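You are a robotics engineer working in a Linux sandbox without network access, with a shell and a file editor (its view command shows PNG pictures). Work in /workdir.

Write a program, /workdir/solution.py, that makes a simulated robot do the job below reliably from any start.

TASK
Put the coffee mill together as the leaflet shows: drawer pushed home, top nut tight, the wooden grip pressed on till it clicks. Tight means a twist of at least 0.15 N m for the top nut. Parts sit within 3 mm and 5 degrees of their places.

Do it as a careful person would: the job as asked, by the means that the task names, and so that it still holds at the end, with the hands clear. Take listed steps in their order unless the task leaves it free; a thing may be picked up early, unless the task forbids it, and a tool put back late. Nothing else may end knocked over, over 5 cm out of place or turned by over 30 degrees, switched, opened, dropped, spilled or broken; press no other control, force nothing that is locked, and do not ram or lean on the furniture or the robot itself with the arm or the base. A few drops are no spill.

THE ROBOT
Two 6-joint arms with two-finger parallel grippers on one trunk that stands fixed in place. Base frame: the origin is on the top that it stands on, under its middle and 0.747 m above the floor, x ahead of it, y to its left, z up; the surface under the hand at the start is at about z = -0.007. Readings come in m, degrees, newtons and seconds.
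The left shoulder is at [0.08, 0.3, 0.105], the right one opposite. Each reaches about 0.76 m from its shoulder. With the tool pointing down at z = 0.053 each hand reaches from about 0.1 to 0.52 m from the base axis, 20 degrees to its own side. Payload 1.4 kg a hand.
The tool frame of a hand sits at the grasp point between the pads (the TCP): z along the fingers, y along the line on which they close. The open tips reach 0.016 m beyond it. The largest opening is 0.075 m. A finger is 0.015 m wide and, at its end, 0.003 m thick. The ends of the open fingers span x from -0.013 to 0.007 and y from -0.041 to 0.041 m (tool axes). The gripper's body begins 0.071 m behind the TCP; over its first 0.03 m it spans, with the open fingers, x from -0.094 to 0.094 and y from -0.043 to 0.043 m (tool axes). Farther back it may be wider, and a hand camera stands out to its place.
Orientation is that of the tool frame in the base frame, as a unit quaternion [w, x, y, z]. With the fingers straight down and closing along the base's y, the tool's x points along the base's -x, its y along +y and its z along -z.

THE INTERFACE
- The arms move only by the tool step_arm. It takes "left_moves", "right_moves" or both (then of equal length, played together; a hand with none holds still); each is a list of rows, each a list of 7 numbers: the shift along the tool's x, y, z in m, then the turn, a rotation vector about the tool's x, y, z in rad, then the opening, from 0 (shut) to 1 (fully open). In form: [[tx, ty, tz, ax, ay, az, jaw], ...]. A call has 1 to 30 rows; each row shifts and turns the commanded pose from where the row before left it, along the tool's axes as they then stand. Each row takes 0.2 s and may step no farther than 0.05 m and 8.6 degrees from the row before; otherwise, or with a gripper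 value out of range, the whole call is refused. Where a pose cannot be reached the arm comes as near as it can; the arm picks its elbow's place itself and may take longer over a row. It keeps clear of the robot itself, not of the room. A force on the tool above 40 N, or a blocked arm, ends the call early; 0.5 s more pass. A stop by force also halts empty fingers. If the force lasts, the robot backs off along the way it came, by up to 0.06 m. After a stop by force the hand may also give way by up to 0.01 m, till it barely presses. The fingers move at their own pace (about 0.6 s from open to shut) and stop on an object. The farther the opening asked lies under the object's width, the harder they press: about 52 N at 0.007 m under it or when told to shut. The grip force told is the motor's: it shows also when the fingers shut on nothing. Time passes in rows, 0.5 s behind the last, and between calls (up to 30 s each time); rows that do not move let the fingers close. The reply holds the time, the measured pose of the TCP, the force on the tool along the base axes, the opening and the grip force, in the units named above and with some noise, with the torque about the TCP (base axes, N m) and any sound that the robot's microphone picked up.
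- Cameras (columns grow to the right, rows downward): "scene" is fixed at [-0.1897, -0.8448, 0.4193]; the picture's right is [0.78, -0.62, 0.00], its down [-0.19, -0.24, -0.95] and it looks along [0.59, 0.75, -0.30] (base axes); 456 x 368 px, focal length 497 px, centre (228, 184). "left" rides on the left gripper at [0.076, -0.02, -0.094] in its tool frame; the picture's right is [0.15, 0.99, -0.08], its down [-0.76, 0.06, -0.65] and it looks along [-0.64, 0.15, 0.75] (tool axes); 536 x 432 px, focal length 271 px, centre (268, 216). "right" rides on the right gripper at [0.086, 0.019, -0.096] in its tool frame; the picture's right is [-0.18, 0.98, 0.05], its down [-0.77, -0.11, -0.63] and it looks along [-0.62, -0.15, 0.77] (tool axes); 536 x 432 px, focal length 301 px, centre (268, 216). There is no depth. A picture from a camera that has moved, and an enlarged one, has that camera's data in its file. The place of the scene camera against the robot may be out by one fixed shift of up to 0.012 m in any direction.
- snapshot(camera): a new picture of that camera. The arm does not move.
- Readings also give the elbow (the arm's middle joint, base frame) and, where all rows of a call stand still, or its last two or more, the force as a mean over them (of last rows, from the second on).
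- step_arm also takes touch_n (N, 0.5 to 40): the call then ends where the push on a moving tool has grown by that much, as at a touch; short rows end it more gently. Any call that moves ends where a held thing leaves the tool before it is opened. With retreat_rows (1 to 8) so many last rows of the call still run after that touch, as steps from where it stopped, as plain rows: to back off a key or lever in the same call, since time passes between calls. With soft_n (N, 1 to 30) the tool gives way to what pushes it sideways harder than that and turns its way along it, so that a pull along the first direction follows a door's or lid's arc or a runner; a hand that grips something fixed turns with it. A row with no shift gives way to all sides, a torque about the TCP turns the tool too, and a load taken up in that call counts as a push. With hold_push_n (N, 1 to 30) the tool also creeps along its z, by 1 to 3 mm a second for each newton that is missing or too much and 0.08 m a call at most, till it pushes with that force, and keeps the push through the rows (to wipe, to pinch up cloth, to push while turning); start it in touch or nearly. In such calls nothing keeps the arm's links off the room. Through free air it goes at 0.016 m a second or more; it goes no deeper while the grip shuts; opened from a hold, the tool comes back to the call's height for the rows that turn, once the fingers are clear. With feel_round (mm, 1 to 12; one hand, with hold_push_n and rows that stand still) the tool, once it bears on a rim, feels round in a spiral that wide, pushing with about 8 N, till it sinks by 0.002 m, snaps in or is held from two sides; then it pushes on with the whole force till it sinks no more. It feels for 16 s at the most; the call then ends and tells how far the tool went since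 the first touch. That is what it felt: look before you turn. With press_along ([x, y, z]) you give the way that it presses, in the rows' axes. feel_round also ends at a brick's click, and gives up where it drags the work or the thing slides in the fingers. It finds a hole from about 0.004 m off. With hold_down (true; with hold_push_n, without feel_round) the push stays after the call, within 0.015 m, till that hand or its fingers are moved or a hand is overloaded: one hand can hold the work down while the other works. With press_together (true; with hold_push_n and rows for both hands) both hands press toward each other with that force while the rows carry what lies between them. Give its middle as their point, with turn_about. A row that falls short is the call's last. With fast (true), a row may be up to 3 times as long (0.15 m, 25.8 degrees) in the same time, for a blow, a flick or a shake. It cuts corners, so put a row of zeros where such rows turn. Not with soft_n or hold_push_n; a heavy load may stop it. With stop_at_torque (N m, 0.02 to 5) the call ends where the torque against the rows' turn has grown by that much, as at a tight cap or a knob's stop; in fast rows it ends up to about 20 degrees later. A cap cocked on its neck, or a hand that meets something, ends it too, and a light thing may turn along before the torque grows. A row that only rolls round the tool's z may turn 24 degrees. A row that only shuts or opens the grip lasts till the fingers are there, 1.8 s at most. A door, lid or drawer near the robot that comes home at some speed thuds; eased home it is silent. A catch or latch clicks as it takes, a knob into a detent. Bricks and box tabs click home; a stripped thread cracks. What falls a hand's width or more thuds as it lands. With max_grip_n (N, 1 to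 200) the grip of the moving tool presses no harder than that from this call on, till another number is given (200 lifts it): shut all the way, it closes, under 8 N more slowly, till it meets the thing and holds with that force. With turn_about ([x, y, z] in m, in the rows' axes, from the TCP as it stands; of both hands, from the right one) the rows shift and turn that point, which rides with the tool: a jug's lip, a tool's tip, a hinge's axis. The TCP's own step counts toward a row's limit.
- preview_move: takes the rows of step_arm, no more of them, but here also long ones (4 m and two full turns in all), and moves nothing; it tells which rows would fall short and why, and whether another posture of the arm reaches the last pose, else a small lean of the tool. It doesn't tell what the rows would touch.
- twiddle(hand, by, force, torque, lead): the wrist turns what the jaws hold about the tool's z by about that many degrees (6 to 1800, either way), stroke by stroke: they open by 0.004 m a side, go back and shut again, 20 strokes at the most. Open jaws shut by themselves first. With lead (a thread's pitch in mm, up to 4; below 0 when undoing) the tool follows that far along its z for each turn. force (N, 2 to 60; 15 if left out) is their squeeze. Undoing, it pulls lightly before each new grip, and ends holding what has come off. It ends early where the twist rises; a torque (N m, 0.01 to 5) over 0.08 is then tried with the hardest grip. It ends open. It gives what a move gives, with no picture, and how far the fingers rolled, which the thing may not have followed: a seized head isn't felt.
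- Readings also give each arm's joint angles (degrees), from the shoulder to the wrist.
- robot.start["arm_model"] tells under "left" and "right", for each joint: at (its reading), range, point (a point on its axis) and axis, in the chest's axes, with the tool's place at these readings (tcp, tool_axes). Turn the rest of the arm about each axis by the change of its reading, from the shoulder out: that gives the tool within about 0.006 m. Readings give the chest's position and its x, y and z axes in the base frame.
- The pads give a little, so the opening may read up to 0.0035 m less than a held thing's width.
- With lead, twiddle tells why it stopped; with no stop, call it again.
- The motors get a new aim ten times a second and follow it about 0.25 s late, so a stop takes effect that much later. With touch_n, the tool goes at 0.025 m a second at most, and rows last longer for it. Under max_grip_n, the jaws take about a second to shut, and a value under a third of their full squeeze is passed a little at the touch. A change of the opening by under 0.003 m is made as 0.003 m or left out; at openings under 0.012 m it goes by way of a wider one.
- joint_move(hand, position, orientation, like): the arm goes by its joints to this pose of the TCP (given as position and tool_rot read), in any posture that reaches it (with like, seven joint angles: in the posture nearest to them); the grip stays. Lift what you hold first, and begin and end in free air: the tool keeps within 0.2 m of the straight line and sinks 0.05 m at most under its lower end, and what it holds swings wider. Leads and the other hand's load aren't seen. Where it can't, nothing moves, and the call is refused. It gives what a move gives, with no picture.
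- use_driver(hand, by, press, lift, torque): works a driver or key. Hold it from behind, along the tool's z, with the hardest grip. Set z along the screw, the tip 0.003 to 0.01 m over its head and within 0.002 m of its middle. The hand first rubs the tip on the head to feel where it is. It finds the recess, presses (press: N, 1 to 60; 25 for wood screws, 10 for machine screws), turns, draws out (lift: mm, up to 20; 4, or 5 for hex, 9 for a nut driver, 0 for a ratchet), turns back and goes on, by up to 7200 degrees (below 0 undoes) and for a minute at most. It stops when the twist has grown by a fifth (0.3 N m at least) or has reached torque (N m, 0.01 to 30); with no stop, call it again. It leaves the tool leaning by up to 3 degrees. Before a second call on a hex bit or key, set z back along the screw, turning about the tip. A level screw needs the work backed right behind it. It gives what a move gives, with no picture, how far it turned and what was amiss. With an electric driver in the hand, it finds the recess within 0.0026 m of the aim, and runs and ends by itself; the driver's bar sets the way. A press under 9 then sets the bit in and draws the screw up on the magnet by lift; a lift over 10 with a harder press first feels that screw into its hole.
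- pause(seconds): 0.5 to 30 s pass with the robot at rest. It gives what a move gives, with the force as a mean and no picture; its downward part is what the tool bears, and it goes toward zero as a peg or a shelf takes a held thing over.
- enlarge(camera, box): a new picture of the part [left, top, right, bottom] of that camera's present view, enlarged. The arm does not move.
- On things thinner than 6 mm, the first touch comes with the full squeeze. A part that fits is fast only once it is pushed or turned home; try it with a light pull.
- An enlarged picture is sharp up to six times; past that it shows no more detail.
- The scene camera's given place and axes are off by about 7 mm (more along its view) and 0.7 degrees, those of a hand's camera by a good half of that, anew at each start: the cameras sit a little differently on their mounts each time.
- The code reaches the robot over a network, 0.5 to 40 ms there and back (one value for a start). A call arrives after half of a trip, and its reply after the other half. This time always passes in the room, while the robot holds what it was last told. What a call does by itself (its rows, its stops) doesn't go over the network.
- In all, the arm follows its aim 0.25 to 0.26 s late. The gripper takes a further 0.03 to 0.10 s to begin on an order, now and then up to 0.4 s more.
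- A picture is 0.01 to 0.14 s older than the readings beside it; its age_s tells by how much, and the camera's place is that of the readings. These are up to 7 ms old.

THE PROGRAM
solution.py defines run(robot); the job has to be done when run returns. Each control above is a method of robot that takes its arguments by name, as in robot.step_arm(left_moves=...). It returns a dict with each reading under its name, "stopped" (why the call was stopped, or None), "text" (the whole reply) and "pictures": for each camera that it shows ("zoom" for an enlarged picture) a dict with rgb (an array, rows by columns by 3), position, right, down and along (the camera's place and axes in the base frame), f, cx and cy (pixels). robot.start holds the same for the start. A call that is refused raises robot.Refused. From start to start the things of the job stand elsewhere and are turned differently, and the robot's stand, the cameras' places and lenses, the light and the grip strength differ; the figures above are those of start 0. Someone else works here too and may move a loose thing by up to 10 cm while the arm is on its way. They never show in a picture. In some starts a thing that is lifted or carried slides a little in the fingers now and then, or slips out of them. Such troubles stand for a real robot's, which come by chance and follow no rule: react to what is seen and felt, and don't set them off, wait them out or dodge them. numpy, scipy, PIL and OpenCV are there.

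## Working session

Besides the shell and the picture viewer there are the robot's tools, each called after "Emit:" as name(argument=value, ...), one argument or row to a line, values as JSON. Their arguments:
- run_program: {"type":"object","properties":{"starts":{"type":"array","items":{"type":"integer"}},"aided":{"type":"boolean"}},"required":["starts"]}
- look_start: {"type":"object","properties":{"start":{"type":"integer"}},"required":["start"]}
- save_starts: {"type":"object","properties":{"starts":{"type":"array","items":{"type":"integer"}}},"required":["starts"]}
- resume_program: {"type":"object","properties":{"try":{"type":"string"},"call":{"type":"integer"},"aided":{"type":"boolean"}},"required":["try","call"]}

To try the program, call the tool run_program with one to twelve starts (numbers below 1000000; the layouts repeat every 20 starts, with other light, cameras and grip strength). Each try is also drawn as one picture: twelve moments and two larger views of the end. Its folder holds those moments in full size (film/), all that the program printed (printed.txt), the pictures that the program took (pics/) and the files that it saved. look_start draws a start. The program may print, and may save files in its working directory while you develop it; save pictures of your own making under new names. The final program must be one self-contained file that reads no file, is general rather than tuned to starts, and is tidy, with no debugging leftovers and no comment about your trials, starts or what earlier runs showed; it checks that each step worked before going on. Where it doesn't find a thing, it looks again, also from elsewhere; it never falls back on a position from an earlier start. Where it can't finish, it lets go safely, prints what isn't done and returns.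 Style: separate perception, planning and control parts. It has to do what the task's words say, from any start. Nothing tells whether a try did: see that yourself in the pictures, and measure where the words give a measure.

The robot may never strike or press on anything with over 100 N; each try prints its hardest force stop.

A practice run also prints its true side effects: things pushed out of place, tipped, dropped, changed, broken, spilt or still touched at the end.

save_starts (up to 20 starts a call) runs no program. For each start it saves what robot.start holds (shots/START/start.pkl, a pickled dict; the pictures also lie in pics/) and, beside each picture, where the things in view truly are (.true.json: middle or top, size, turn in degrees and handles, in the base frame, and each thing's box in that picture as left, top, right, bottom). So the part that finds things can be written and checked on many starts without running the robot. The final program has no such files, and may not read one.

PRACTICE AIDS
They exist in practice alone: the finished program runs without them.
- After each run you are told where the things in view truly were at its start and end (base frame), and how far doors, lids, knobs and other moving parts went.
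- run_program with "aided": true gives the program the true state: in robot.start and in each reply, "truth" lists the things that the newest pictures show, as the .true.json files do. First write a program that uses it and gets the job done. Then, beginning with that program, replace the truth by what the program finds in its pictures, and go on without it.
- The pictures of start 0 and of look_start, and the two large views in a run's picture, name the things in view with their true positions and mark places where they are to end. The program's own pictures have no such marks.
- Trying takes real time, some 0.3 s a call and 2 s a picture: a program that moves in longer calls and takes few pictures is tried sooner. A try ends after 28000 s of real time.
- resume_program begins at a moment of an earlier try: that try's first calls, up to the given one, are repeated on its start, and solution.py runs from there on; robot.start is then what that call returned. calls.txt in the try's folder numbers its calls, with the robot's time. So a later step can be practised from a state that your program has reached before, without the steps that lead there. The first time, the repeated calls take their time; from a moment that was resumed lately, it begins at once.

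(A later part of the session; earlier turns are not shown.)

```bash
cd /workdir && cat src/22_gripper.py src/30_calibration.py src/32_fit.py src/40_scene.py src/42_tracking.py
```

```text
FINGER_SECTIONS = [  # tool z, then the ranges of x and of y from the pad outward (mm)
    (16, (-3, 5.8), (0, 2.7)), (-11, (-28, 7), (0.9, 6)), (-34, (-58, 7), (1.6, 16)), (-54, (-94, 7), (2.2, 23))]
FINGERS = [Shape(*(Convex([(x, sign * y, z) for z, xs, ys in pair for x in xs for y in ys])
                   for pair in itertools.pairwise(FINGER_SECTIONS))) for sign in (1, -1)]
PALM = Shape(Block((-98, 10), (-62, 62), (-86, -54)))
MOTOR = Shape(Lathe([(0, -195), (29, -195), (29, -86), (0, -86)], (-44, 0, 0)))
FULL_GAP = 75 * MM
TIP = 16 * MM  # how far the fingers reach beyond the TCP


def gripper_bodies(tool, gap):
    """The two fingers, the palm and the motor of a gripper."""
    fingers = [Body(shape, tool @ shift([0, sign * gap / 2, 0])) for shape, sign in zip(FINGERS, (1, -1))]
    return fingers + [Body(PALM, tool), Body(MOTOR, tool)]
# ---------------------------------------------------------------------------
# Perception: pictures and self-calibration
# ---------------------------------------------------------------------------

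SAG = np.array([0, 0.04, 0.04, 0.33, 1.1, 1.5]) * DEG  # per N m of gravity torque
BACKLASH = np.array([0.17, 0.03, 0.03, 0.04, 0.06, 0.06]) * DEG
JOINT_NOISE = np.array([0.08, 0.04, 0.04, 0.05, 0.06, 0.06]) * DEG
ERROR_SPREAD = np.tile(np.r_[np.array([0.7, 0.5, 0.5, 2, 2, 2]) * DEG,  # joint offsets
                             [4 * MM] * 3, [0.4 * DEG] * 3,  # camera mount
                             [4 * MM] * 3, np.array([0.4, 0.4, 0.01]) * DEG], 2)  # arm base
ERRORS = len(ERROR_SPREAD)


@dataclass
class Calibration:
    """What turns an arm's motor readings into the true poses of its tool and camera."""
    side: str
    told_base: np.ndarray
    told_mount: np.ndarray
    errors: np.ndarray = field(default_factory=lambda: np.zeros(ERRORS // 2))

    @property
    def mount(self):
        return self.told_mount @ from_twist(self.errors[6:12])

    @property
    def base(self):
        return self.told_base @ from_twist(self.errors[12:])

    def joints(self, read, play):
        return read + self.errors[:6] + SAG * gravity_torques(read) - BACKLASH * play


class View:
    """One hand camera picture, with the arm's state when it was taken."""

    def __init__(self, picture, calibration, read, play, gap):
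        self.rgb = np.ascontiguousarray(picture["rgb"])
        self.f = picture["f"]
        self.centre = np.array([picture["cx"], picture["cy"]]) - 0.5
        self.size = np.array(self.rgb.shape[1::-1])
        self.side, self.calibration = calibration.side, calibration
        self.read, self.play, self.gap = read.copy(), play.copy(), gap
        self.cache = {}
        self.locate()

    def locate(self, joint_error=0.0):
        self.q = self.calibration.joints(self.read, self.play) + joint_error
        self.tool = self.calibration.base @ tool_pose(self.q)
        self.pose = self.tool @ self.calibration.mount

    def project(self, points):
        """Pixels and depths of base-frame points."""
        local = apply(inverse(self.pose), points)
        return local[..., :2] / np.maximum(local[..., 2:], 1e-3) * self.f + self.centre, local[..., 2]

    def contains(self, pixels, margin=0):
        return np.all((pixels >= margin) & (pixels <= self.size - 1 - margin), -1)

    def open_area(self, margin=8 * MM):
        """Mask of the pixels that the camera's own gripper doesn't cover."""
        mask = np.full(self.rgb.shape[:2], 255, np.uint8)
        for body in gripper_bodies(self.tool, self.gap)[:3]:
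            pixels, _ = self.project(apply(body.pose, np.vstack([s.corners for s in body.shape.solids])))
            hull = cv2.convexHull(np.clip(pixels, -2e4, 2e4).astype(np.int32))
            cv2.fillConvexPoly(mask, hull, 0)
            cv2.polylines(mask, [hull], True, 0, max(1, int(2 * margin / 0.12 * self.f)))
        return mask


def find_features(view):
    """Viewing rays (camera axes, z = 1) and descriptors of a picture's SIFT points."""
    grey = cv2.cvtColor(view.rgb, cv2.COLOR_RGB2GRAY)
    sift = cv2.SIFT_create(900, contrastThreshold=0.02, enable_precise_upscale=True)
    points, descriptors = sift.detectAndCompute(grey, view.open_area())
    if len(points) < 5:
        return np.zeros((0, 3)), np.zeros((0, 128), np.float32)
    rays = (np.array([p.pt for p in points]) - view.centre) / view.f
    return np.c_[rays, np.ones(len(rays))], np.sqrt(descriptors / descriptors.sum(1, keepdims=True))


def match_features(descriptors):
    """Index pairs of distinctive mutual matches, counted through all pictures."""
    first = np.cumsum([0] + [len(d) for d in descriptors])
    pairs = [np.zeros((0, 2), int)]
    for i, j in itertools.combinations(range(len(descriptors)), 2):
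        if len(descriptors[i]) and len(descriptors[j]):
            distance = 1 - descriptors[i] @ descriptors[j].T
            rows, best = np.arange(len(distance)), distance.argmin(1)
            mutual, nearest = distance.argmin(0)[best] == rows, distance[rows, best]
            distance[rows, best] = 1
            good = mutual & (nearest < 0.62 * distance.min(1))
            if good.sum() >= 8:
                pairs.append(np.c_[rows[good] + first[i], best[good] + first[j]])
    return np.vstack(pairs)


def camera_jacobians(views):
    """Each camera's shift and turn (base axes) per calibration error of the two arms."""
    out = np.zeros((len(views), 6, 2, ERRORS // 2))
    for row, view in zip(out, views):
        reach = apply(inverse(view.calibration.base), view.pose[:3, 3])
        by_base = np.eye(6)
        by_base[:3, 3:] = np.cross(np.eye(3), reach).T
        row[:, list(SIDES).index(view.side)] = np.c_[jacobian(view.q, reach), np.kron(np.eye(2), view.pose[:3, :3]),
                                                     by_base]
    return out.reshape(-1, 6, ERRORS)


def set_errors(views, errors, joint_errors):
    for view, joint_error in zip(views, joint_errors):
        view.calibration.errors = errors.reshape(2, -1)[list(SIDES).index(view.side)].copy()
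        view.locate(joint_error)
    return np.array([view.pose for view in views])


def align_rays(views, errors, owner, rays, pairs, tolerances):
    """Adjusts the errors till matched rays meet; also returns the matches that do."""
    prior = 1 / ERROR_SPREAD ** 2
    i, j = owner[pairs.T]
    for tolerance in tolerances:
        poses = set_errors(views, errors, np.zeros((len(views), 6)))
        world = unit(np.einsum("nij,nj->ni", poses[owner, :3, :3], rays))
        a, b = world[pairs.T]
        base = poses[j, :3, 3] - poses[i, :3, 3]
        normal = np.cross(a, b)
        size = np.hypot(norm(np.cross(base, a), axis=1), norm(np.cross(base, b), axis=1)) + 0.02
        miss = (base * normal).sum(1) / size
        depth = np.stack([(np.cross(base, r) * normal).sum(1) for r in (a, b)]) / ((normal ** 2).sum(1) + 1e-9)
        ahead = (depth.min(0) > 0.08) | ((a * b).sum(1) > 0.99)
        moves = camera_jacobians(views)
        slope = (np.einsum("ni,nij->nj", np.c_[-normal, np.cross(a, np.cross(b, base))], moves[i])
                 + np.einsum("ni,nij->nj", np.c_[normal, np.cross(b, np.cross(base, a))], moves[j])) / size[:, None]
        weight = 0.1 * ahead / (tolerance * (1 + (miss / tolerance) ** 2)) ** 2
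        errors = errors - np.linalg.solve(slope.T * weight @ slope + np.diag(prior),
                                          slope.T @ (weight * miss) + prior * errors)
    return errors, pairs[ahead & (np.abs(miss) < 1.5 * tolerance)]


def triangulate(poses, owner, rays, pairs):
    """Joins matches into points; returns them, the features that see them and each one's point."""
    graph = sparse.coo_matrix((np.ones(len(pairs)), tuple(pairs.T)), (len(rays), len(rays)))
    track = connected_components(graph, directed=False)[1]
    world = unit(np.einsum("nij,nj->ni", poses[owner, :3, :3], rays))
    points, features, index = [], [], []
    for label in np.flatnonzero(np.bincount(track) >= 3):
        seen = np.flatnonzero(track == label)
        while len(set(owner[seen])) >= 3:
            origins = poses[owner[seen], :3, 3]
            across = np.eye(3) - world[seen, :, None] * world[seen, None, :]
            if np.linalg.eigvalsh(across.mean(0))[0] < 0.002:
                break
            point = np.linalg.solve(across.sum(0), np.einsum("nij,nj->i", across, origins))
            miss = norm(unit(point - origins) - world[seen], axis=1)
            if miss.max() < 0.02:
                features += list(seen)
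                index += [len(points)] * len(seen)
                points.append(point)
                break
            seen = np.delete(seen, miss.argmax())
    return np.array(points).reshape(-1, 3), np.array(features, int), np.array(index, int)


def adjust_bundle(views, errors, points, owner, rays, index):
    """Refines errors, each picture's joints and the points together; returns the sound points."""
    count, rows = len(views), np.arange(2 * len(rays)).reshape(-1, 2, 1)
    state = np.r_[errors, np.zeros(6 * count)]
    prior = 1 / np.r_[ERROR_SPREAD, np.tile(JOINT_NOISE, count)] ** 2
    focal = np.array([min(view.f, 600) for view in views])[owner]

    def blocks(values, columns, width):
        where = [a.ravel() for a in np.broadcast_arrays(rows, columns[:, None, :])]
        return sparse.csr_matrix((values.ravel(), where), (rows.size, width))

    for tolerance in (3, 2, 1.4, 1, 0.7, 0.5, 0.5, 0.5):
        poses = set_errors(views, state[:ERRORS], state[ERRORS:].reshape(-1, 6))[owner]
        reach = points[index] - poses[:, :3, 3]
        local = np.einsum("nji,nj->ni", poses[:, :3, :3], reach)
        seen = local[:, :2] / local[:, 2:]
        pixels_off = norm(seen - rays[:, :2], axis=1) * focal
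        weight = focal / tolerance / np.hypot(1, pixels_off / tolerance)
        by_point = np.swapaxes(poses[:, :3, :2] - poses[:, :3, 2:3] * seen[:, None, :], 1, 2)
        by_point *= (weight / local[:, 2])[:, None, None]
        by_errors = np.concatenate([-by_point, np.cross(by_point, reach[:, None])], 2) @ camera_jacobians(views)[owner]
        by_joints = by_errors.reshape(len(rays), 2, 2, -1)[..., :6].sum(2)
        columns = np.c_[np.tile(np.arange(ERRORS), (len(rays), 1)), ERRORS + 6 * owner[:, None] + np.arange(6)]
        a = blocks(np.concatenate([by_errors, by_joints], 2), columns, len(state))
        b = blocks(by_point, 3 * index[:, None] + np.arange(3), points.size)
        miss = ((seen - rays[:, :2]) * weight[:, None]).ravel()
        firmness = np.tile(np.eye(3), (len(points), 1, 1))
        np.add.at(firmness, index, np.swapaxes(by_point, 1, 2) @ by_point)
        spread = np.linalg.inv(firmness)
        loose = sparse.bsr_matrix((spread, np.arange(len(points)), np.arange(len(points) + 1)))
        link = (b.T @ a).toarray()
        step = -np.linalg.solve((a.T @ a).toarray() + np.diag(prior) - link.T @ (loose @ link),
                                a.T @ miss + prior * state - link.T @ (loose @ (b.T @ miss)))
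        points = points - (loose @ (b.T @ miss + link @ step)).reshape(-1, 3)
        state = state + step
    set_errors(views, state[:ERRORS], state[ERRORS:].reshape(-1, 6))
    dbg("bundle", len(points), "px", np.median(pixels_off), "noise", state[ERRORS:].reshape(-1, 6).std(0) / DEG)  #DBG
    sound = np.bincount(index, pixels_off < 1.2, len(points)) >= 3
    return points[sound & (np.trace(spread, axis1=1, axis2=2) < (5 * MM) ** 2)]


def calibrate(views):
    """Finds both arms' joint offsets and camera mounts from overlapping pictures.

    Returns the points of the room that were triangulated on the way.
    """
    for view in views:
        if "features" not in view.cache:
            view.cache["features"] = find_features(view)
    rays, descriptors = zip(*(view.cache["features"] for view in views))
    owner = np.repeat(np.arange(len(views)), [len(r) for r in rays])
    rays = np.vstack(rays)
    errors, pairs = align_rays(views, np.zeros(ERRORS), owner, rays, match_features(descriptors),
                               np.geomspace(0.06, 0.004, 20))
    points, features, index = triangulate(np.array([view.pose for view in views]), owner, rays, pairs)
    if len(points) < 30:
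        raise Trouble("too little texture in view to calibrate the arms")
    return adjust_bundle(views, errors, points, owner[features], rays[features], index)
# ---------------------------------------------------------------------------
# Perception: fitting shape models to the edges in pictures
# ---------------------------------------------------------------------------

def spread(across, up, tip, yaw):
    """Standard deviations of a pose, from mm and degrees."""
    return np.array([across * MM, across * MM, up * MM, tip * DEG, tip * DEG, yaw * DEG])


CAMERA_SPREAD = spread(0.8, 0.8, 0.12, 0.12)


def sample(image, pixels):
    """The image's values at (rows, columns, 2) pixel positions; zero outside it."""
    return cv2.remap(image, pixels.astype(np.float32), None, cv2.INTER_LINEAR)


def gradients(view):
    """The picture's gradient tensor (xx, xy, yy) over brightness and colour, in units of its grain."""
    if "gradients" not in view.cache:
        red, green, blue = np.log(view.rgb.astype(np.float32) + 25).transpose(2, 0, 1)
        tensor = 0
        for channel, blur, floor in (((red + green + blue) / 3, 0.8, 0.0045), (red - blue, 1.1, 0.003),
                                     (green - (red + blue) / 2, 1.1, 0.002)):
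            smooth = cv2.GaussianBlur(channel, (0, 0), blur)
            dx, dy = (cv2.Scharr(smooth, cv2.CV_32F, k, 1 - k, scale=1 / 32) for k in (1, 0))
            grain = max(1.3 * float(np.percentile(np.hypot(dx, dy)[::3, ::3], 30)), floor)
            tensor = tensor + np.dstack([dx * dx, dx * dy, dy * dy]) / grain ** 2
        view.cache["gradients"] = tensor
    return view.cache["gradients"]


def edge_strength(view, pixels, normals):
    """How clearly the picture changes across, and not along, an edge."""
    xx, xy, yy = sample(gradients(view), pixels).transpose(2, 0, 1)
    nx, ny = normals.T[:, :, None].astype(np.float32)
    across = np.maximum(xx * nx * nx + 2 * xy * nx * ny + yy * ny * ny, 0)
    return np.maximum(np.sqrt(across) - 1.5 * np.sqrt(np.maximum(xx + yy - across, 0)) - 1, 0)


@dataclass
class Outline:
    """The visible edge samples of one body in one picture."""
    rows: np.ndarray
    points: np.ndarray
    pixels: np.ndarray
    normals: np.ndarray
    slopes: np.ndarray  # pixels along the normal per metre that the point moves
    weights: np.ndarray


def outline(body, view, blockers=(), limit=400):
    edges = body.shape.edges
    sight = apply(inverse(body.pose), view.pose[:3, 3]) / body.scale - edges[:, :3]
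    first, second = (np.einsum("ij,ij->i", edges[:, k:k + 3], sight) > 0 for k in (6, 9))
    rows = np.flatnonzero((first != second) | (first & second & (edges[:, 12] > 0)))
    edges, rim = edges[rows], (first != second)[rows]
    outward = unit(edges[:, 6:9] + edges[:, 9:12])
    sideways = unit(np.cross(edges[:, 3:6], sight[rows]))
    outward[rim] = (sideways * np.sign((sideways * outward).sum(1, keepdims=True)))[rim]
    points = apply(body.pose, (edges[:, :3] + edges[:, 13:] * outward) * body.scale)
    pixels, depth = view.project(points)
    keep = np.flatnonzero(view.contains(pixels, 3) & (depth > 0.02))
    keep = keep[::1 + len(keep) // (2 * limit)]
    for blocker in (body, *(b for b in blockers if b is not body)):
        probes = points[keep] + 0.3 * MM * outward[keep] @ body.pose[:3, :3].T
        keep = keep[~blocker.hides(probes, view.pose[:3, 3])]
    points, pixels = points[keep], pixels[keep]
    ahead, _ = view.project(points + 1e-4 * edges[keep, 3:6] @ body.pose[:3, :3].T)
    normals = unit(ahead - pixels)[:, ::-1] * [1, -1]
    local = np.c_[normals * view.f, -((pixels - view.centre) * normals).sum(1)] / depth[keep, None]
    weights = np.where(rim, 1.0, np.where(edges[:, 13] > 0, 0.15, 0.7))[keep]
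    return Outline(rows[keep], points, pixels, normals, local @ view.pose[:3, :3].T, weights)


@dataclass(eq=False)
class Freedom:
    """Bodies or views that may move together, about a pivot, within a spread (base axes)."""
    members: list
    spread: np.ndarray
    pivot: np.ndarray = None

    def __post_init__(self):
        self.pivot = np.array(self.members[0].pose[:3, 3] if self.pivot is None else self.pivot)

    def move(self, twist):
        motion = shift(self.pivot) @ from_twist(twist) @ shift(-self.pivot)
        self.pivot = self.pivot + twist[:3]
        for member in self.members:
            member.pose = motion @ member.pose


def camera_freedoms(views, size=CAMERA_SPREAD):
    """One freedom for each standpoint from which the views were taken."""
    groups = {}
    for view in views:
        groups.setdefault((view.side, view.read.tobytes()), []).append(view)
    return [Freedom(group, size) for group in groups.values()]


class Fit:
    """Moves bodies and cameras within their freedoms till the models' edges lie on the pictures'."""

    def __init__(self, bodies, views, freedoms, blockers=(), scale_spread=0.0):
        self.bodies, self.views, self.freedoms, self.blockers = bodies, views, freedoms, list(blockers)
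        self.spread = np.concatenate([f.spread for f in freedoms] + [[scale_spread]])
        self.state = np.zeros(len(self.spread))  # in units of the spread
        self.variance = np.eye(len(self.spread))
        self.random = np.random.default_rng(0)

    def run(self, search=True):
        if search:
            self.measure(None)
            self.move(self.search())
        for tolerances in ((4, 3, 2, 2), (1.5, 1, 1, 1)):
            self.measure(3 * tolerances[0])
            self.move(self.settle(tolerances))
        dbg_fit(self)  #DBG
        return self

    def measure(self, reach):
        """Reads the edge strength along each sample's normal, and how each freedom moves the sample."""
        self.outlines, slopes = [], []
        for view in self.views:
            hand = gripper_bodies(view.pose @ inverse(view.calibration.mount), view.gap)[:3]
            for body in self.bodies:
                line = outline(body, view, self.bodies + self.blockers + [b for b in hand if b.shape is not body.shape])
                columns = [np.c_[line.slopes, np.cross(line.points - f.pivot, line.slopes)]
                           * ((body in f.members) - (view in f.members)) for f in self.freedoms]
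                growth = (line.slopes * (line.points - body.pose[:3, 3])).sum(1, keepdims=True)
                if len(line.points):
                    self.outlines.append((body, view, line))
                    slopes.append(np.hstack(columns + [growth]) * self.spread)
        if not slopes:
            raise Trouble("the thing looked for isn't in view")
        self.slopes = np.vstack(slopes)
        self.weights = np.concatenate([line.weights for _, _, line in self.outlines])
        per_metre = np.concatenate([norm(line.slopes, axis=1) for _, _, line in self.outlines])
        self.blur = np.hypot(0.6, 0.17 * MM * per_metre)  # pixels by which a right match may be off
        wanted = 2.7 * np.percentile(norm(self.slopes, axis=1), 90) if reach is None else reach * self.blur.max()
        self.reach = int(np.clip(wanted, 4, 110))
        steps = np.arange(-self.reach, self.reach + 1)[:, None]
        self.strength = np.vstack([edge_strength(view, line.pixels[:, None] + steps * line.normals[:, None],
                                                 line.normals) for _, view, line in self.outlines])

    def search(self):
        """A particle search over all freedoms, from coarse to fine."""
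        pick = np.sort(self.random.permutation(len(self.slopes))[:450])
        slopes, strength = self.slopes[pick].astype(np.float32), self.strength[pick]
        merit = strength / (strength + 3) * self.weights[pick, None].astype(np.float32)
        blur = self.blur[pick]
        values, axes = np.linalg.eigh((slopes / blur[:, None]).T @ (slopes / blur[:, None]) / len(pick))
        particles = self.random.normal(size=(900, len(self.state))) * self.random.uniform(0.2, 1.3, (900, 1))
        start = (np.arange(len(pick)) * merit.shape[1]).astype(np.int32)
        for width in np.geomspace(max(0.45 * np.sqrt(values.sum()), 1.5), 1.2, 9):
            field_ = np.zeros_like(merit)
            sizes = np.round(width * blur).astype(int)
            for size in np.unique(sizes):
                wide = ndimage.maximum_filter1d(merit[sizes == size], size + 1, axis=1)
                field_[sizes == size] = ndimage.uniform_filter1d(wide, 2 * size + 1, axis=1)
            field_[:, [0, -1]] = field_.mean(1, keepdims=True)
            at = np.clip(particles.astype(np.float32) @ slopes.T + (self.reach + 0.5), 0, 2 * self.reach)
            score = 160 * field_.ravel()[at.astype(np.int32) + start].mean(1) - 0.5 * (particles ** 2).sum(1)
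            best = particles[np.argsort(-score)[:40]]
            jitter = np.minimum(0.35, 0.45 * width / np.sqrt(np.maximum(values, 1e-9)))
            noise = self.random.normal(size=(560, len(jitter))) * self.random.uniform(0.2, 1, (560, 1)) * jitter
            particles = np.vstack([best, best[(40 * self.random.random(560) ** 2).astype(int)] + noise @ axes.T])
            particles -= particles @ axes[:, values < 1e-3] @ axes[:, values < 1e-3].T
        return best[0]

    def settle(self, tolerances):
        """Robust least squares on the nearest clear edge of each sample."""
        left, here, right = self.strength[:, :-2], self.strength[:, 1:-1], self.strength[:, 2:]
        merit = np.where((here > left) & (here >= right), here / (here + 3), 0)
        offsets = np.arange(1 - self.reach, self.reach) + np.clip(
            0.5 * (right - left) / np.maximum(2 * here - left - right, 1e-6), -0.5, 0.5)
        rows, step = np.arange(len(merit)), np.zeros(len(self.state))
        for tolerance in tolerances:
            miss = (offsets - (self.slopes @ step)[:, None]) / (tolerance * self.blur[:, None])
            likely = merit / (1 + 0.5 * miss ** 2) ** 2
            best = likely.argmax(1)
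            weight = 0.5 * self.weights * likely[rows, best] / (tolerance * self.blur) ** 2
            self.variance = np.linalg.inv(self.slopes.T * weight @ self.slopes + np.eye(len(step)))
            step = self.variance @ (self.slopes.T @ (weight * offsets[rows, best]) - self.state)
        self.misses = offsets[rows, best] - self.slopes @ step
        self.hits = np.minimum(2 * merit[rows, best], 1) * (np.abs(self.misses) < 1.6 * self.blur)
        return step

    def move(self, step):
        self.state += step
        change = step * self.spread
        for k, freedom in enumerate(self.freedoms):
            freedom.move(change[6 * k:6 * k + 6])
        for body in self.bodies:
            body.scale *= 1 + change[-1]

    def support(self, body=None, views=None):
        """The share of a body's visible edges that the pictures confirm."""
        chosen = np.concatenate([np.full(len(line.points), body in (None, b) and (views is None or v in views))
                                 for b, v, line in self.outlines])
        return (self.hits * self.weights)[chosen].sum() / (self.weights[chosen].sum() + 4)
# ---------------------------------------------------------------------------
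# Perception: the scene
# ---------------------------------------------------------------------------

def settled(body):
    """The body's pose, raised or lowered till it rests on the table."""
    edges = body.shape.edges
    return lifted(body.pose, -(apply(body.pose, edges[:, :3] * body.scale)[:, 2] - edges[:, 13] * body.scale).min())


class Scene:
    """Where the parts are, in a frame whose z = 0 is the table."""

    def __init__(self):
        self.parts = {}
        self.room = None
        self.stack = []  # the mill and the parts that are on it

    def level(self, views, calibrations):
        """Fits the table's plane and the parts' common scale, and makes that plane z = 0."""
        bodies = [body for name, body in self.parts.items() if name != "shaft"]
        height = np.median([(body.pose - settled(body))[2, 3] for body in bodies])
        table = Body(None, shift([0.3, 0, height]))
        for body in bodies:
            body.pose = lifted(settled(body), height)
        freedoms = [Freedom([table, *bodies], spread(0, 2, 0.6, 0))] + [Freedom([b], spread(1.5, 0, 0, 1.5)) for b in bodies]
        for _ in range(2):
            Fit(bodies, views, freedoms, scale_spread=0.015).run(search=False)
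        change = shift([0.3, 0, 0]) @ inverse(table.pose)
        for thing in (*self.parts.values(), *views):
            thing.pose = change @ thing.pose
        for calibration in calibrations:
            calibration.told_base = change @ calibration.told_base
        self.parts["shaft"].scale = bodies[0].scale
        dbg("level", to_twist(table.pose)[2:] / [MM, DEG, DEG, DEG], "scale %.4f" % bodies[0].scale)  #DBG
        return change
# ---------------------------------------------------------------------------
# Perception: close looks
# ---------------------------------------------------------------------------

def yaw_spread(body, degrees):
    return 0 if any(body.shape is SHAPES[name] for name in ROUND) else degrees


def refit_loose(scene, body, views):
    """Refines the pose of a part on the table; returns how well the pictures confirm it."""
    bodies = [body, scene.parts["holder"]] if body is scene.parts["shaft"] else [body]
    freedoms = [Freedom(bodies, spread(2.5, 0.6, 0.3, yaw_spread(body, 3)), body.corners().mean(0))]
    if len(bodies) > 1:
        freedoms.append(Freedom([body], spread(0.5, 0.5, 1, 8)))
    return Fit(bodies, views, freedoms, scene.parts.values()).run().support(body)


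def refit_held(scene, arm, views, targets=(), slack=1.0):
    """Refines how a part sits in the hand, and where the things that it goes onto are from that hand."""
    held = arm.load
    freedoms = [Freedom([held], slack * spread(1.2, 1.2, 2, yaw_spread(held, 2)), apply(arm.tool, PAD))]
    if targets:
        freedoms.append(Freedom(scene.stack, spread(1.5, 1, 0.3, 0.7), held.pose[:3, 3]))
    if scene.parts["shaft"] in targets:
        freedoms.append(Freedom([scene.parts["shaft"]], spread(0.3, 0.3, 1, 3)))
    freedoms += camera_freedoms([view for view in views if view.side != arm.side], spread(1.2, 1.2, 0.2, 0.2))
    fit = Fit([held, *targets], views, freedoms, scene.stack + gripper_bodies(arm.tool, arm.gap)).run()
    arm.hold = inverse(arm.tool) @ held.pose
    return fit
```

```bash
cd /workdir && cat src/48_grasps.py src/50_planning.py
```

```text
# ---------------------------------------------------------------------------
# Planning: grasps and places
# ---------------------------------------------------------------------------

PAD = np.array([0, 0, 9 * MM])  # the middle of the fingertips' pads, in the tool frame
ALL_ROUND = np.arange(0, 360, 15) * DEG
PITCHES = np.arange(-30, 36, 5) * DEG
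SEATED = {"shaft": 59, "ring": 90, "hopper": 90, "lid": 145.2, "collar": 167.2, "crank": 178, "nut": 189, "grip": 186}  # mm up
SEAT_TOP, SHAFT_LENGTH, CRANK_RADIUS = 103, 140, 80.2  # mm
DRAWER_HOME, DRAWER_LENGTH = np.array([0, -53, 12]), 96.8  # mm


# The narrow places on a part's way down: a height on the part, and the point (mm) of another part that it has to pass.
SHAFT_TIP = "shaft", (0, 0, SHAFT_LENGTH)
GATES = {
    "shaft": (0, "mill", (0, 0, 68)), "ring": (0, "mill", (0, 0, SEAT_TOP)), "hopper": (39, *SHAFT_TIP),
    "lid": (3, *SHAFT_TIP), "collar": (0, *SHAFT_TIP), "crank": (0, *SHAFT_TIP), "nut": (0, *SHAFT_TIP),
    "grip": (0, "crank", (CRANK_RADIUS, 0, 27.5))}


def pinch(point, yaw, pitch):
    """Tool poses whose pads are over a point and whose tips reach down to it.

    The camera side faces `yaw`, and a positive pitch lowers it.
    """
    below_pad = np.maximum(5.8 * np.sin(pitch), -3 * np.sin(pitch)) * MM + 7 * MM * np.cos(pitch)
    return lifted(shift(point) @ turn(2, yaw) @ turn(1, pitch) @ turn(0, np.pi), below_pad) @ shift(-PAD)


@dataclass
class Grasps:
    """Ways to take a part: tool poses in the part's frame, and what each one costs."""
    tools: np.ndarray
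    costs: np.ndarray
    width: float


def grasps_for(name, body):
    def family(point, width, yaws=ALL_ROUND, pitches=PITCHES, best=10 * DEG):
        yaw, pitch = (a.ravel() for a in np.meshgrid(yaws, pitches))
        return Grasps(pinch(np.array(point) * MM * body.scale, yaw, pitch), np.abs(pitch - best) / (30 * DEG),
                      width * MM * body.scale)

    both_ways = np.array([0, np.pi])
    if name == "mill":
        return family((0, 0, 92), 58.6, ALL_ROUND[np.abs(np.cos(ALL_ROUND)) > 0.4], best=0)
    if name == "drawer":
        return family((0, 10, 18), 56.8, both_ways + np.pi / 2, np.arange(-30, 46, 5) * DEG, best=35 * DEG)
    if name == "shaft":
        return family((0, 0, 92), 9.6, pitches=np.arange(-30, 61, 10) * DEG, best=30 * DEG)
    if name == "hopper":
        rim = family((0, 41.7, 48), 2, both_ways, np.arange(30, 51, 5) * DEG, best=35 * DEG)
        return Grasps((turn(2, ALL_ROUND)[:, None] @ rim.tools).reshape(-1, 4, 4), np.tile(rim.costs, len(ALL_ROUND)),
                      rim.width)
    if name == "crank":
        return family((0, 0, 2), 18.8, np.array([-30, 30, 150, 210]) * DEG, best=20 * DEG)
    if name == "grip":
        lying = family((0, 0, 0), 26, heading(body.pose[:3, 2]) + both_ways, best=-25 * DEG)
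        lying.tools[:, :3, 3] += body.point((0, 0, 22)) - apply(lying.tools, PAD)
        return Grasps(inverse(body.pose) @ lying.tools, lying.costs, lying.width)
    floor, width = {"ring": (14, 41.2), "lid": (12, 22.8), "collar": (2, 28), "nut": (5, 23.4)}[name]
    return family((0, 0, floor), width, best=20 * DEG)


def opening_for(width):
    return min(width + 18 * MM, FULL_GAP)


def hover_height(body, tool):
    """How far above a grasp the fingers are well clear of the part."""
    return np.maximum(body.skin()[:, 2].max() + 24 * MM - apply(tool, PAD)[..., 2], 30 * MM)


def stacked(mill, heights, yaws=ALL_ROUND):
    """Poses on the mill's axis: for each yaw, one at each of the heights (mm)."""
    return mill.pose @ turn(2, yaws)[:, None] @ lifted(np.eye(4), np.array(heights) * MM * mill.scale)


def drawer_pose(mill, out, up=0.0):
    """The drawer's pose when it is pulled out and raised by so much (mm)."""
    out, up = np.broadcast_arrays(out, up)
    return mill.pose @ shift((DRAWER_HOME + np.stack([0 * out, -out, up], -1)) * MM * mill.scale)


def drawer_out(mill, pose):
    """How far (mm) a drawer at this pose is pulled out."""
    return DRAWER_HOME[1] - (inverse(mill.pose) @ pose)[1, 3] / (MM * mill.scale)


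def ways_for(name, parts):
    """The ways by which a part can come to its place on the mill, and what each one costs."""
    mill = parts["mill"]
    over_shaft = SEATED["shaft"] + SHAFT_LENGTH + 10
    if name == "drawer":
        outs = np.array([24, 28, 32])
        return np.array([drawer_pose(mill, [112, 112, out], [45, 1.5, 1.5]) for out in outs]), (outs - 24) / 16
    if name == "shaft":
        return stacked(mill, [SEAT_TOP + 14, SEATED[name]], np.arange(6) * 60 * DEG), 0.0
    if name == "ring":
        ways = np.repeat(stacked(mill, [over_shaft + 8, 170, 140, 110, SEATED[name]], np.array([0, np.pi])), 2, 0)
        for way, base in zip(ways, itertools.cycle(ARM_BASES.values())):
            tilt = from_twist(np.r_[0, 0, 0, 25 * DEG * unit(np.cross(mill.pose[:3, 3] - base[:3, 3], UP))])
            for pose in way[:2]:
                middle = apply(pose, [0, 0, 7 * MM])
                pose[:] = shift(middle) @ tilt @ shift(-middle) @ pose
        return ways, 0.0
    if name == "crank":
        yaws = wrap(heading((inverse(mill.pose) @ parts["shaft"].pose)[:3, 0]) + np.arange(6) * 60 * DEG)
        return stacked(mill, [over_shaft, SEATED[name]], yaws), 0.0
    if name == "grip":
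        yaw = heading((inverse(mill.pose) @ parts["crank"].pose)[:3, 0])
        pin = mill.at(mill.pose @ turn(2, yaw) @ shift([CRANK_RADIUS * MM * mill.scale, 0, 0]))
        return stacked(pin, [SEATED["crank"] + 37, SEATED[name]]), 0.0
    return stacked(mill, [over_shaft, SEATED[name]]), 0.0


@dataclass
class Transfer:
    """Which arm takes a part, how, and through which poses the part comes to its place."""
    arm: object
    grasp: np.ndarray
    width: float
    stations: np.ndarray
    cost: float
# ---------------------------------------------------------------------------
# Planning: clearance, routes and viewpoints
# ---------------------------------------------------------------------------

FINGER_POINTS = np.array([(x, y, z) for z in (16, 9, 2, -11, -22, -34, -46)
                          for x in np.linspace(7, np.interp(-z, (-16, 11, 34, 46), (-3, -28, -58, -94)), 2 + (16 - z) // 15)
                          for y in (0, np.interp(-z, (-16, 11, 46), (3, 6, 21)))]) * MM
HAND_BALLS = np.array([(x, y, -70, 22) for x in (-84, -58, -32, -6) for y in (-45, -15, 15, 45)]
                      + [(-44, 0, z, 37) for z in (-110, -145, -180)] + [(-82, 0, -100, 26), (10, 0, -118, 14),
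                                                                         (45, 0, -113, 16)]) * MM
TRUNK_BALLS = np.array([(-0.12 * z, 0, z, 0.058) for z in np.arange(0, 0.7, 0.05)])
TRUNK_FOOT = 0.06
FAR = 0.06  # clearances beyond this count as this


def joint_room(q):
    """How far the joints stay from their limits; negative or NaN where they can't get there."""
    return np.minimum(q - JOINT_MIN, JOINT_MAX - q).min(-1)


def arm_balls(arm, q):
    """Centres and radii of balls that cover an arm, but for its fingers."""
    joints = apply(arm.calibration.base, arm_points(q))
    shares = [(0, s) for s in (0.4, 0.6, 0.8)] + [(1, s) for s in np.linspace(0, 1, 6)] + [(2, 0.6)]
    links = np.stack([joints[..., k, :] * (1 - s) + joints[..., k + 1, :] * s for k, s in shares], -2)
    wrist_motor = joints[..., 3:, :] - 0.065 * (turn(2, q[..., 0]) @ turn(1, q[..., 1:4].sum(-1)))[..., None, :3, 0]
    camera = apply(arm.calibration.mount, [0, 0, -13 * MM])
    hand = apply(arm.pose_at(q), np.vstack([HAND_BALLS[:, :3], camera]))
    return (np.concatenate([links, wrist_motor, hand], -2),
            np.r_[np.full(len(shares), 0.05), 0.048, HAND_BALLS[:, 3], 0.023])


def finger_points(gap):
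    one = FINGER_POINTS + [0, gap / 2, 0]
    return np.vstack([one, one * [1, -1, 1]])


def nearest(bodies, points, radii=0.0):
    """For each row of points (or balls), the least distance to any of the bodies."""
    radii = np.broadcast_to(radii, points.shape[:-1])
    out = np.full(points.shape[:-1], FAR)
    for body in bodies:
        corners = body.corners()
        beyond = np.maximum(corners.min(0) - points, points - corners.max(0)).max(-1)
        near = beyond - radii < np.minimum(out.min(-1, keepdims=True), FAR / 2)
        if near.any():
            out[near] = np.minimum(out[near], body.distance(points[near]) - radii[near])
    return out.min(-1)


def shortfall(value, least, enough):
    """A cost that is 0 where there is enough of something, 1 at the least that will do and infinite below it."""
    return np.where(value >= least, np.maximum(enough - value, 0) / (enough - least), np.inf)


def distance_from_site(sites, points):
    """How far some points are from the ground that the mill, its drawer and the hand behind that need."""
    local = apply(inverse(sites), points) / MM
    lane = np.where(local[..., 2] > 20, 155, 100)
    beyond = [np.abs(local[..., :2]) - 64, np.stack([np.abs(local[..., 0]) - 35, np.abs(local[..., 1] + lane) - lane], -1)]
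    return norm(np.maximum(beyond, 0), axis=-1).min((0, 2)) * MM


@contextlib.contextmanager
def supposing(body, pose):
    """Plans as if a body were somewhere else."""
    real, body.pose = body.pose, pose
    try:
        yield
    finally:
        body.pose = real


class Planner:
    """Finds postures and routes that keep an arm clear of everything."""

    def __init__(self, scene, arms):
        self.scene, self.arms = scene, list(arms)
        self.random = np.random.default_rng(1)
        postures = self.random.uniform(np.array([-110, -45, 30, 10, -75, -110]) * DEG,
                                       np.array([110, 60, 140, 82, 75, 110]) * DEG, (150000, 6))
        tools = tool_pose(postures)
        sound = (tools[:, 2, 2] < -0.2) & (np.abs(tools[:, 2, 3] - 0.12) < 0.18) & (norm(tools[:, :2, 3], axis=1) > 0.16)
        self.postures, self.tools = postures[sound], tools[sound]

    def clearance(self, arm, q, gap=None, load=None, part=None):
        """Least distance of the arm from all else, for each posture; `load` is a body posed in the tool frame.

        With `part`, the hand is about to take or place that part: the fingers may then come close to things,
        the load may touch what it goes on, and the other arm is taken to make way.
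        """
        tools = arm.pose_at(q)
        centres, radii = arm_balls(arm, q)
        tips = apply(tools, finger_points(arm.gap if gap is None else gap))
        bodies = [body for body in self.scene.parts.values() if body not in (arm.load, part)]
        slack = 0 if part is None else 3 * MM
        out = np.minimum(nearest(bodies + [part] * (load is None and slack > 0), centres, radii),
                         nearest(bodies, tips) + slack)
        if load is not None:
            carried = apply(tools, load.skin())
            out = np.minimum(out, nearest([b for b in bodies if not slack or b not in self.scene.stack], carried))
            tips = np.concatenate([tips, carried], -2)
        points, sizes = np.concatenate([centres, tips], -2), np.r_[radii, np.zeros(tips.shape[-2])]
        heights = points[..., 2] + 3 * slack * (sizes == 0)
        out = np.minimum(out, (np.minimum(self.scene.room.distance(points), heights) - sizes).min(-1))
        balls = [TRUNK_BALLS, [(*arm.calibration.base[:2, 3], z, 0.065) for z in (0.03, 0.11)]]
        for other in self.arms:
            if other is not arm and part is None:
                fingers = apply(other.tool, finger_points(other.gap))[::3]
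                balls += [np.c_[arm_balls(other, other.q)], np.c_[fingers, np.full(len(fingers), 4 * MM)]]
        balls, moving = np.vstack(balls), np.r_[3:len(radii), len(radii):len(sizes):3]
        apart = cdist(points[:, moving].reshape(-1, 3), balls[:, :3]) - balls[:, 3]
        out = np.minimum(out, (apart.min(1).reshape(len(q), -1) - sizes[moving]).min(1))
        folded = norm(points[:, moving[8:], None] - centres[:, None, :3], axis=-1) - sizes[moving[8:], None] - radii[0]
        return np.minimum(out, folded.min((1, 2)))

    def route(self, arm, goal, margin=18 * MM):
        """Joint waypoints to a posture; near its two ends the route may be as tight as they are."""
        load = None if arm.load is None else arm.load.at(arm.hold)
        ends = np.array([arm.q, goal])
        tight = self.clearance(arm, ends, load=load) - 1.5 * MM
        weights = np.array([1, 1, 1, 0.6, 0.5, 0.3])

        def free(a, b):
            q = np.linspace(a, b, 2 + int(norm((b - a) * weights) / (2 * DEG)))
            need = np.minimum(margin, (tight + 0.06 * norm((q[:, None] - ends) * weights, axis=-1)).min(1))
            return all(np.all(self.clearance(arm, q[k::4], load=load) >= need[k::4]) for k in (0, 2, 1, 3) if k < len(q))

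        if free(*ends):
            return [goal]
        raised = arm.joints_at(lifted(arm.pose_at(ends)[:, None], np.array([0.04, 0.09, 0.15]))).reshape(-1, 6)
        nodes = np.vstack([ends, raised[np.isfinite(raised).all(1)]])
        known = {}
        for scatter in (0.15, 0.3, 0.5, 0.8):
            fresh = (ends[0] + self.random.uniform(-0.1, 1.1, (120, 1)) * (ends[1] - ends[0])
                     + self.random.normal(size=(120, 6)) * scatter - np.array([0, 0.5, 0.3, 0, 0, 0]) * scatter)
            nodes = np.vstack([nodes, fresh])
            nodes[2:] = np.clip(nodes[2:], JOINT_MIN + 5 * DEG, JOINT_MAX - 5 * DEG)
            costs = cdist(nodes * weights, nodes * weights) + 0.05
            shut = self.clearance(arm, nodes, load=load) < np.r_[-1, -1, np.full(len(nodes) - 2, margin)]
            costs[shut] = costs[:, shut] = 0
            for _ in range(120):
                for (i, j), is_free in known.items():
                    costs[i, j] = costs[j, i] = costs[i, j] * is_free
                before = dijkstra(costs, indices=1, return_predecessors=True)[1]
                if before[0] < 0:
                    break
                chain = [0]
                while chain[-1] != 1:
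                    chain.append(before[chain[-1]])
                for pair in itertools.pairwise(chain):
                    if pair not in known:
                        known[pair] = free(*nodes[list(pair)])
                if all(known[pair] for pair in itertools.pairwise(chain)):
                    return list(nodes[chain[1:]])
        raise Trouble(f"no free way for the {arm.side} arm")

    def viewpoint(self, arm, points, distance, elevation, merit=None, blockers=(), keep_off=()):
        """A free posture from which the hand's camera sees the points.

        `merit` rates the directions from the points to the camera; `keep_off` lists points to stay away from.
        """
        cameras = arm.calibration.base @ self.tools @ arm.calibration.mount
        middle = np.mean(points, axis=0)
        local, offset = apply(inverse(cameras), middle), cameras[:, :3, 3] - middle
        across, down = (local[:, :2] / np.maximum(local[:, 2:], 1e-6)).T
        score = (-((norm(offset, axis=1) - distance) / 0.08) ** 2
                 - ((np.arcsin(unit(offset)[:, 2]) - elevation) / (18 * DEG)) ** 2
                 - 0.3 * norm(self.postures - arm.q, axis=1) + (merit(unit(offset)) if merit else 0))
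        score -= 40 * (np.maximum(np.abs(across) - 0.5, 0) + np.maximum(np.abs(down + 0.25) - 0.2, 0)).clip(max=1)
        best, best_score = None, -np.inf
        for batch in np.argsort(-score)[:3000].reshape(-1, 20):
            if score[batch[0]] < best_score:
                break
            good = self.clearance(arm, self.postures[batch]) > 22 * MM
            if len(keep_off):
                centres, radii = arm_balls(arm, self.postures[batch])
                centres = np.concatenate([centres, arm.pose_at(self.postures[batch])[:, None, :3, 3]], 1)
                apart = cdist(centres.reshape(-1, 3), keep_off).min(1).reshape(20, -1) - np.r_[radii, 0.03]
                good &= apart.min(1) > 0.08
            for k in batch[good]:
                score[k] -= 12 * np.mean(np.any([body.hides(points, cameras[k, :3, 3]) for body in blockers], axis=0))
                if score[k] > best_score:
                    best, best_score = k, score[k]
        if best is None:
            raise Trouble(f"no place for the {arm.side} camera to look from")
        dbg("viewpoint", best_score, level=2)  #DBG
        return self.postures[best]

    def transfer(self, body, grasps, ways, way_costs=0.0, arms=None):
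        """The best arm, grasp and way, or None. A way lists the part's poses from free air to its place."""
        found = []
        for arm in arms or self.arms:
            takes = body.pose @ grasps.tools
            takes = arm.joints_at(np.stack([takes, lifted(takes, hover_height(body, takes))]))
            puts = arm.joints_at(ways[:, :, None] @ grasps.tools)
            room = np.minimum(joint_room(takes).min(0), joint_room(puts).min(1))
            costs = grasps.costs + np.reshape(way_costs, (-1, 1)) + 1.8 * shortfall(room, 4 * DEG, 16 * DEG)
            live = np.isfinite(costs).any(0)
            if live.any() and arm.load is not body:
                space = np.min([self.clearance(arm, q[live], opening_for(grasps.width), part=body) for q in takes], axis=0)
                costs[:, live] += 2 * shortfall(space, 2 * MM, 8 * MM)
            for k in np.argsort(costs, axis=None)[:min(200, np.isfinite(costs).sum())]:
                way, grasp = np.unravel_index(k, costs.shape)
                load = body.at(inverse(grasps.tools[grasp]))
                if self.clearance(arm, puts[way, :, grasp], grasps.width + 8 * MM, load, body).min() > 3 * MM:
                    found.append(Transfer(arm, grasps.tools[grasp], grasps.width, ways[way], costs[way, grasp]))
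                    break
        return min(found, key=lambda transfer: transfer.cost, default=None)

    def fitting(self, name):
        """The transfer that brings a part to its place on the mill, or None."""
        body = self.scene.parts[name]
        return self.transfer(body, grasps_for(name, body), *ways_for(name, self.scene.parts))

    def site(self):
        """Where the mill should stand, and the names of the parts that are in the way there."""
        parts, mill = self.scene.parts, self.scene.parts["mill"]
        grid = np.meshgrid(np.arange(0.24, 0.42, 0.015), np.arange(-0.12, 0.13, 0.015), 0, ALL_ROUND)
        sites = np.concatenate([[mill.pose], (shift(np.stack(grid[:3], -1)) @ turn(2, grid[3])).reshape(-1, 4, 4)])
        reach = np.max([norm(sites[:, :2, 3] - base[:2, 3], axis=1) for base in ARM_BASES.values()], axis=0)
        costs = np.maximum(reach - 0.39, 0) / 0.025 + norm(sites[:, :2, 3] - mill.pose[:2, 3], axis=1) / 0.3
        costs[1:] += 1.2 + np.abs(wrap(heading(sites[1:, :3, 0]) - heading(mill.pose[:3, 0]))) / np.pi
        tools = (drawer_pose(mill.at(sites[:, None]), [112, 0])
                 @ pinch(np.array([0, 10, 18]) * MM, -np.pi / 2, 45 * DEG))
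        room = np.fmax(*(joint_room(arm.joints_at(tools)).min(1) for arm in self.arms))
        costs += shortfall(room, 10 * DEG, 30 * DEG)
        extent = np.concatenate([apply(sites, mill.shape.skin), apply(tools[:, 0], [(0, 0, 0), (0.1, 0, -0.11)])], 1)
        trunk = norm(extent[..., :2], axis=-1) - TRUNK_FOOT
        costs += shortfall(np.minimum(self.scene.room.distance(extent), trunk).min(1), 22 * MM, 50 * MM)
        in_way = {}
        for name, body in parts.items():
            if body not in self.scene.stack:
                space = distance_from_site(sites, body.skin())
                if name in ("holder", "shaft"):
                    costs += shortfall(space, 14 * MM, 50 * MM)
                else:
                    in_way[name] = space < 16 * MM
                    costs += np.where(in_way[name], 1.2, 0.6 * shortfall(space, 15 * MM, 40 * MM))
        best = costs.argmin()
        if not np.isfinite(costs[best]):
            raise Trouble("no place where the mill could be worked on")
        dbg("site", sites[best, :3, 3] / MM, heading(sites[best, :3, 0]) / DEG, "cost", costs[best], costs[0])  #DBG
        return sites[best], [name for name, flags in in_way.items() if flags[best]]

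    def mill_move(self, site):
        """The transfer that brings the mill to its site, turned as nearly right as one grasp allows."""
        mill = self.scene.parts["mill"]
        ways = lifted((site @ turn(2, ALL_ROUND))[:, None], np.array([25 * MM, 0]))
        return self.transfer(mill, grasps_for("mill", mill), ways, 2 * np.abs(wrap(ALL_ROUND)) + 2 * (ALL_ROUND > 0))

    def aside(self, name, site):
        """The transfer that sets a part down clear of the mill's site, where it is easy to take."""
        body, mill = self.scene.parts[name], self.scene.parts["mill"]
        middle = body.skin().mean(0) * [1, 1, 0]
        radius = norm(body.skin()[:, :2] - middle[:2], axis=1).max()
        spots = np.stack(np.meshgrid(np.arange(0.14, 0.5, 0.02), np.arange(-0.44, 0.45, 0.02), 0), -1).reshape(-1, 3)
        others = np.vstack([other.skin() for other in self.scene.parts.values() if other is not body])
        space = np.min([cdist(spots[:, :2], others[:, :2]).min(1), distance_from_site(shift(-spots) @ site, [[0, 0, 0]]),
                        self.scene.room.bare(spots)], axis=0) - radius
        reach = np.min([norm(spots[:, :2] - base[:2, 3], axis=1) for base in ARM_BASES.values()], axis=0)
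        costs = 2 * shortfall(space, 20 * MM, 60 * MM) + ((reach - 0.3) / 0.09) ** 2 + norm(spots - middle, axis=1) / 0.3
        found = []
        while len(found) < 2 and np.isfinite(costs.min()):
            k = costs.argmin()
            poses = shift(spots[k]) @ turn(2, ALL_ROUND[::2]) @ shift(-middle) @ settled(body)
            follow_up = []
            for pose in poses[:1] if name in ROUND else poses:
                with supposing(mill, site), supposing(body, pose):
                    follow_up.append(getattr(self.fitting(name), "cost", 8))
            ways = lifted(poses[:, None], np.array([30 * MM, 0]))
            move = self.transfer(body, grasps_for(name, body), ways, costs[k] + np.array(follow_up))
            found += [move] if move else []
            costs[norm(spots - spots[k], axis=1) < 0.07] = np.inf
        return min(found, key=lambda transfer: transfer.cost, default=None)
```

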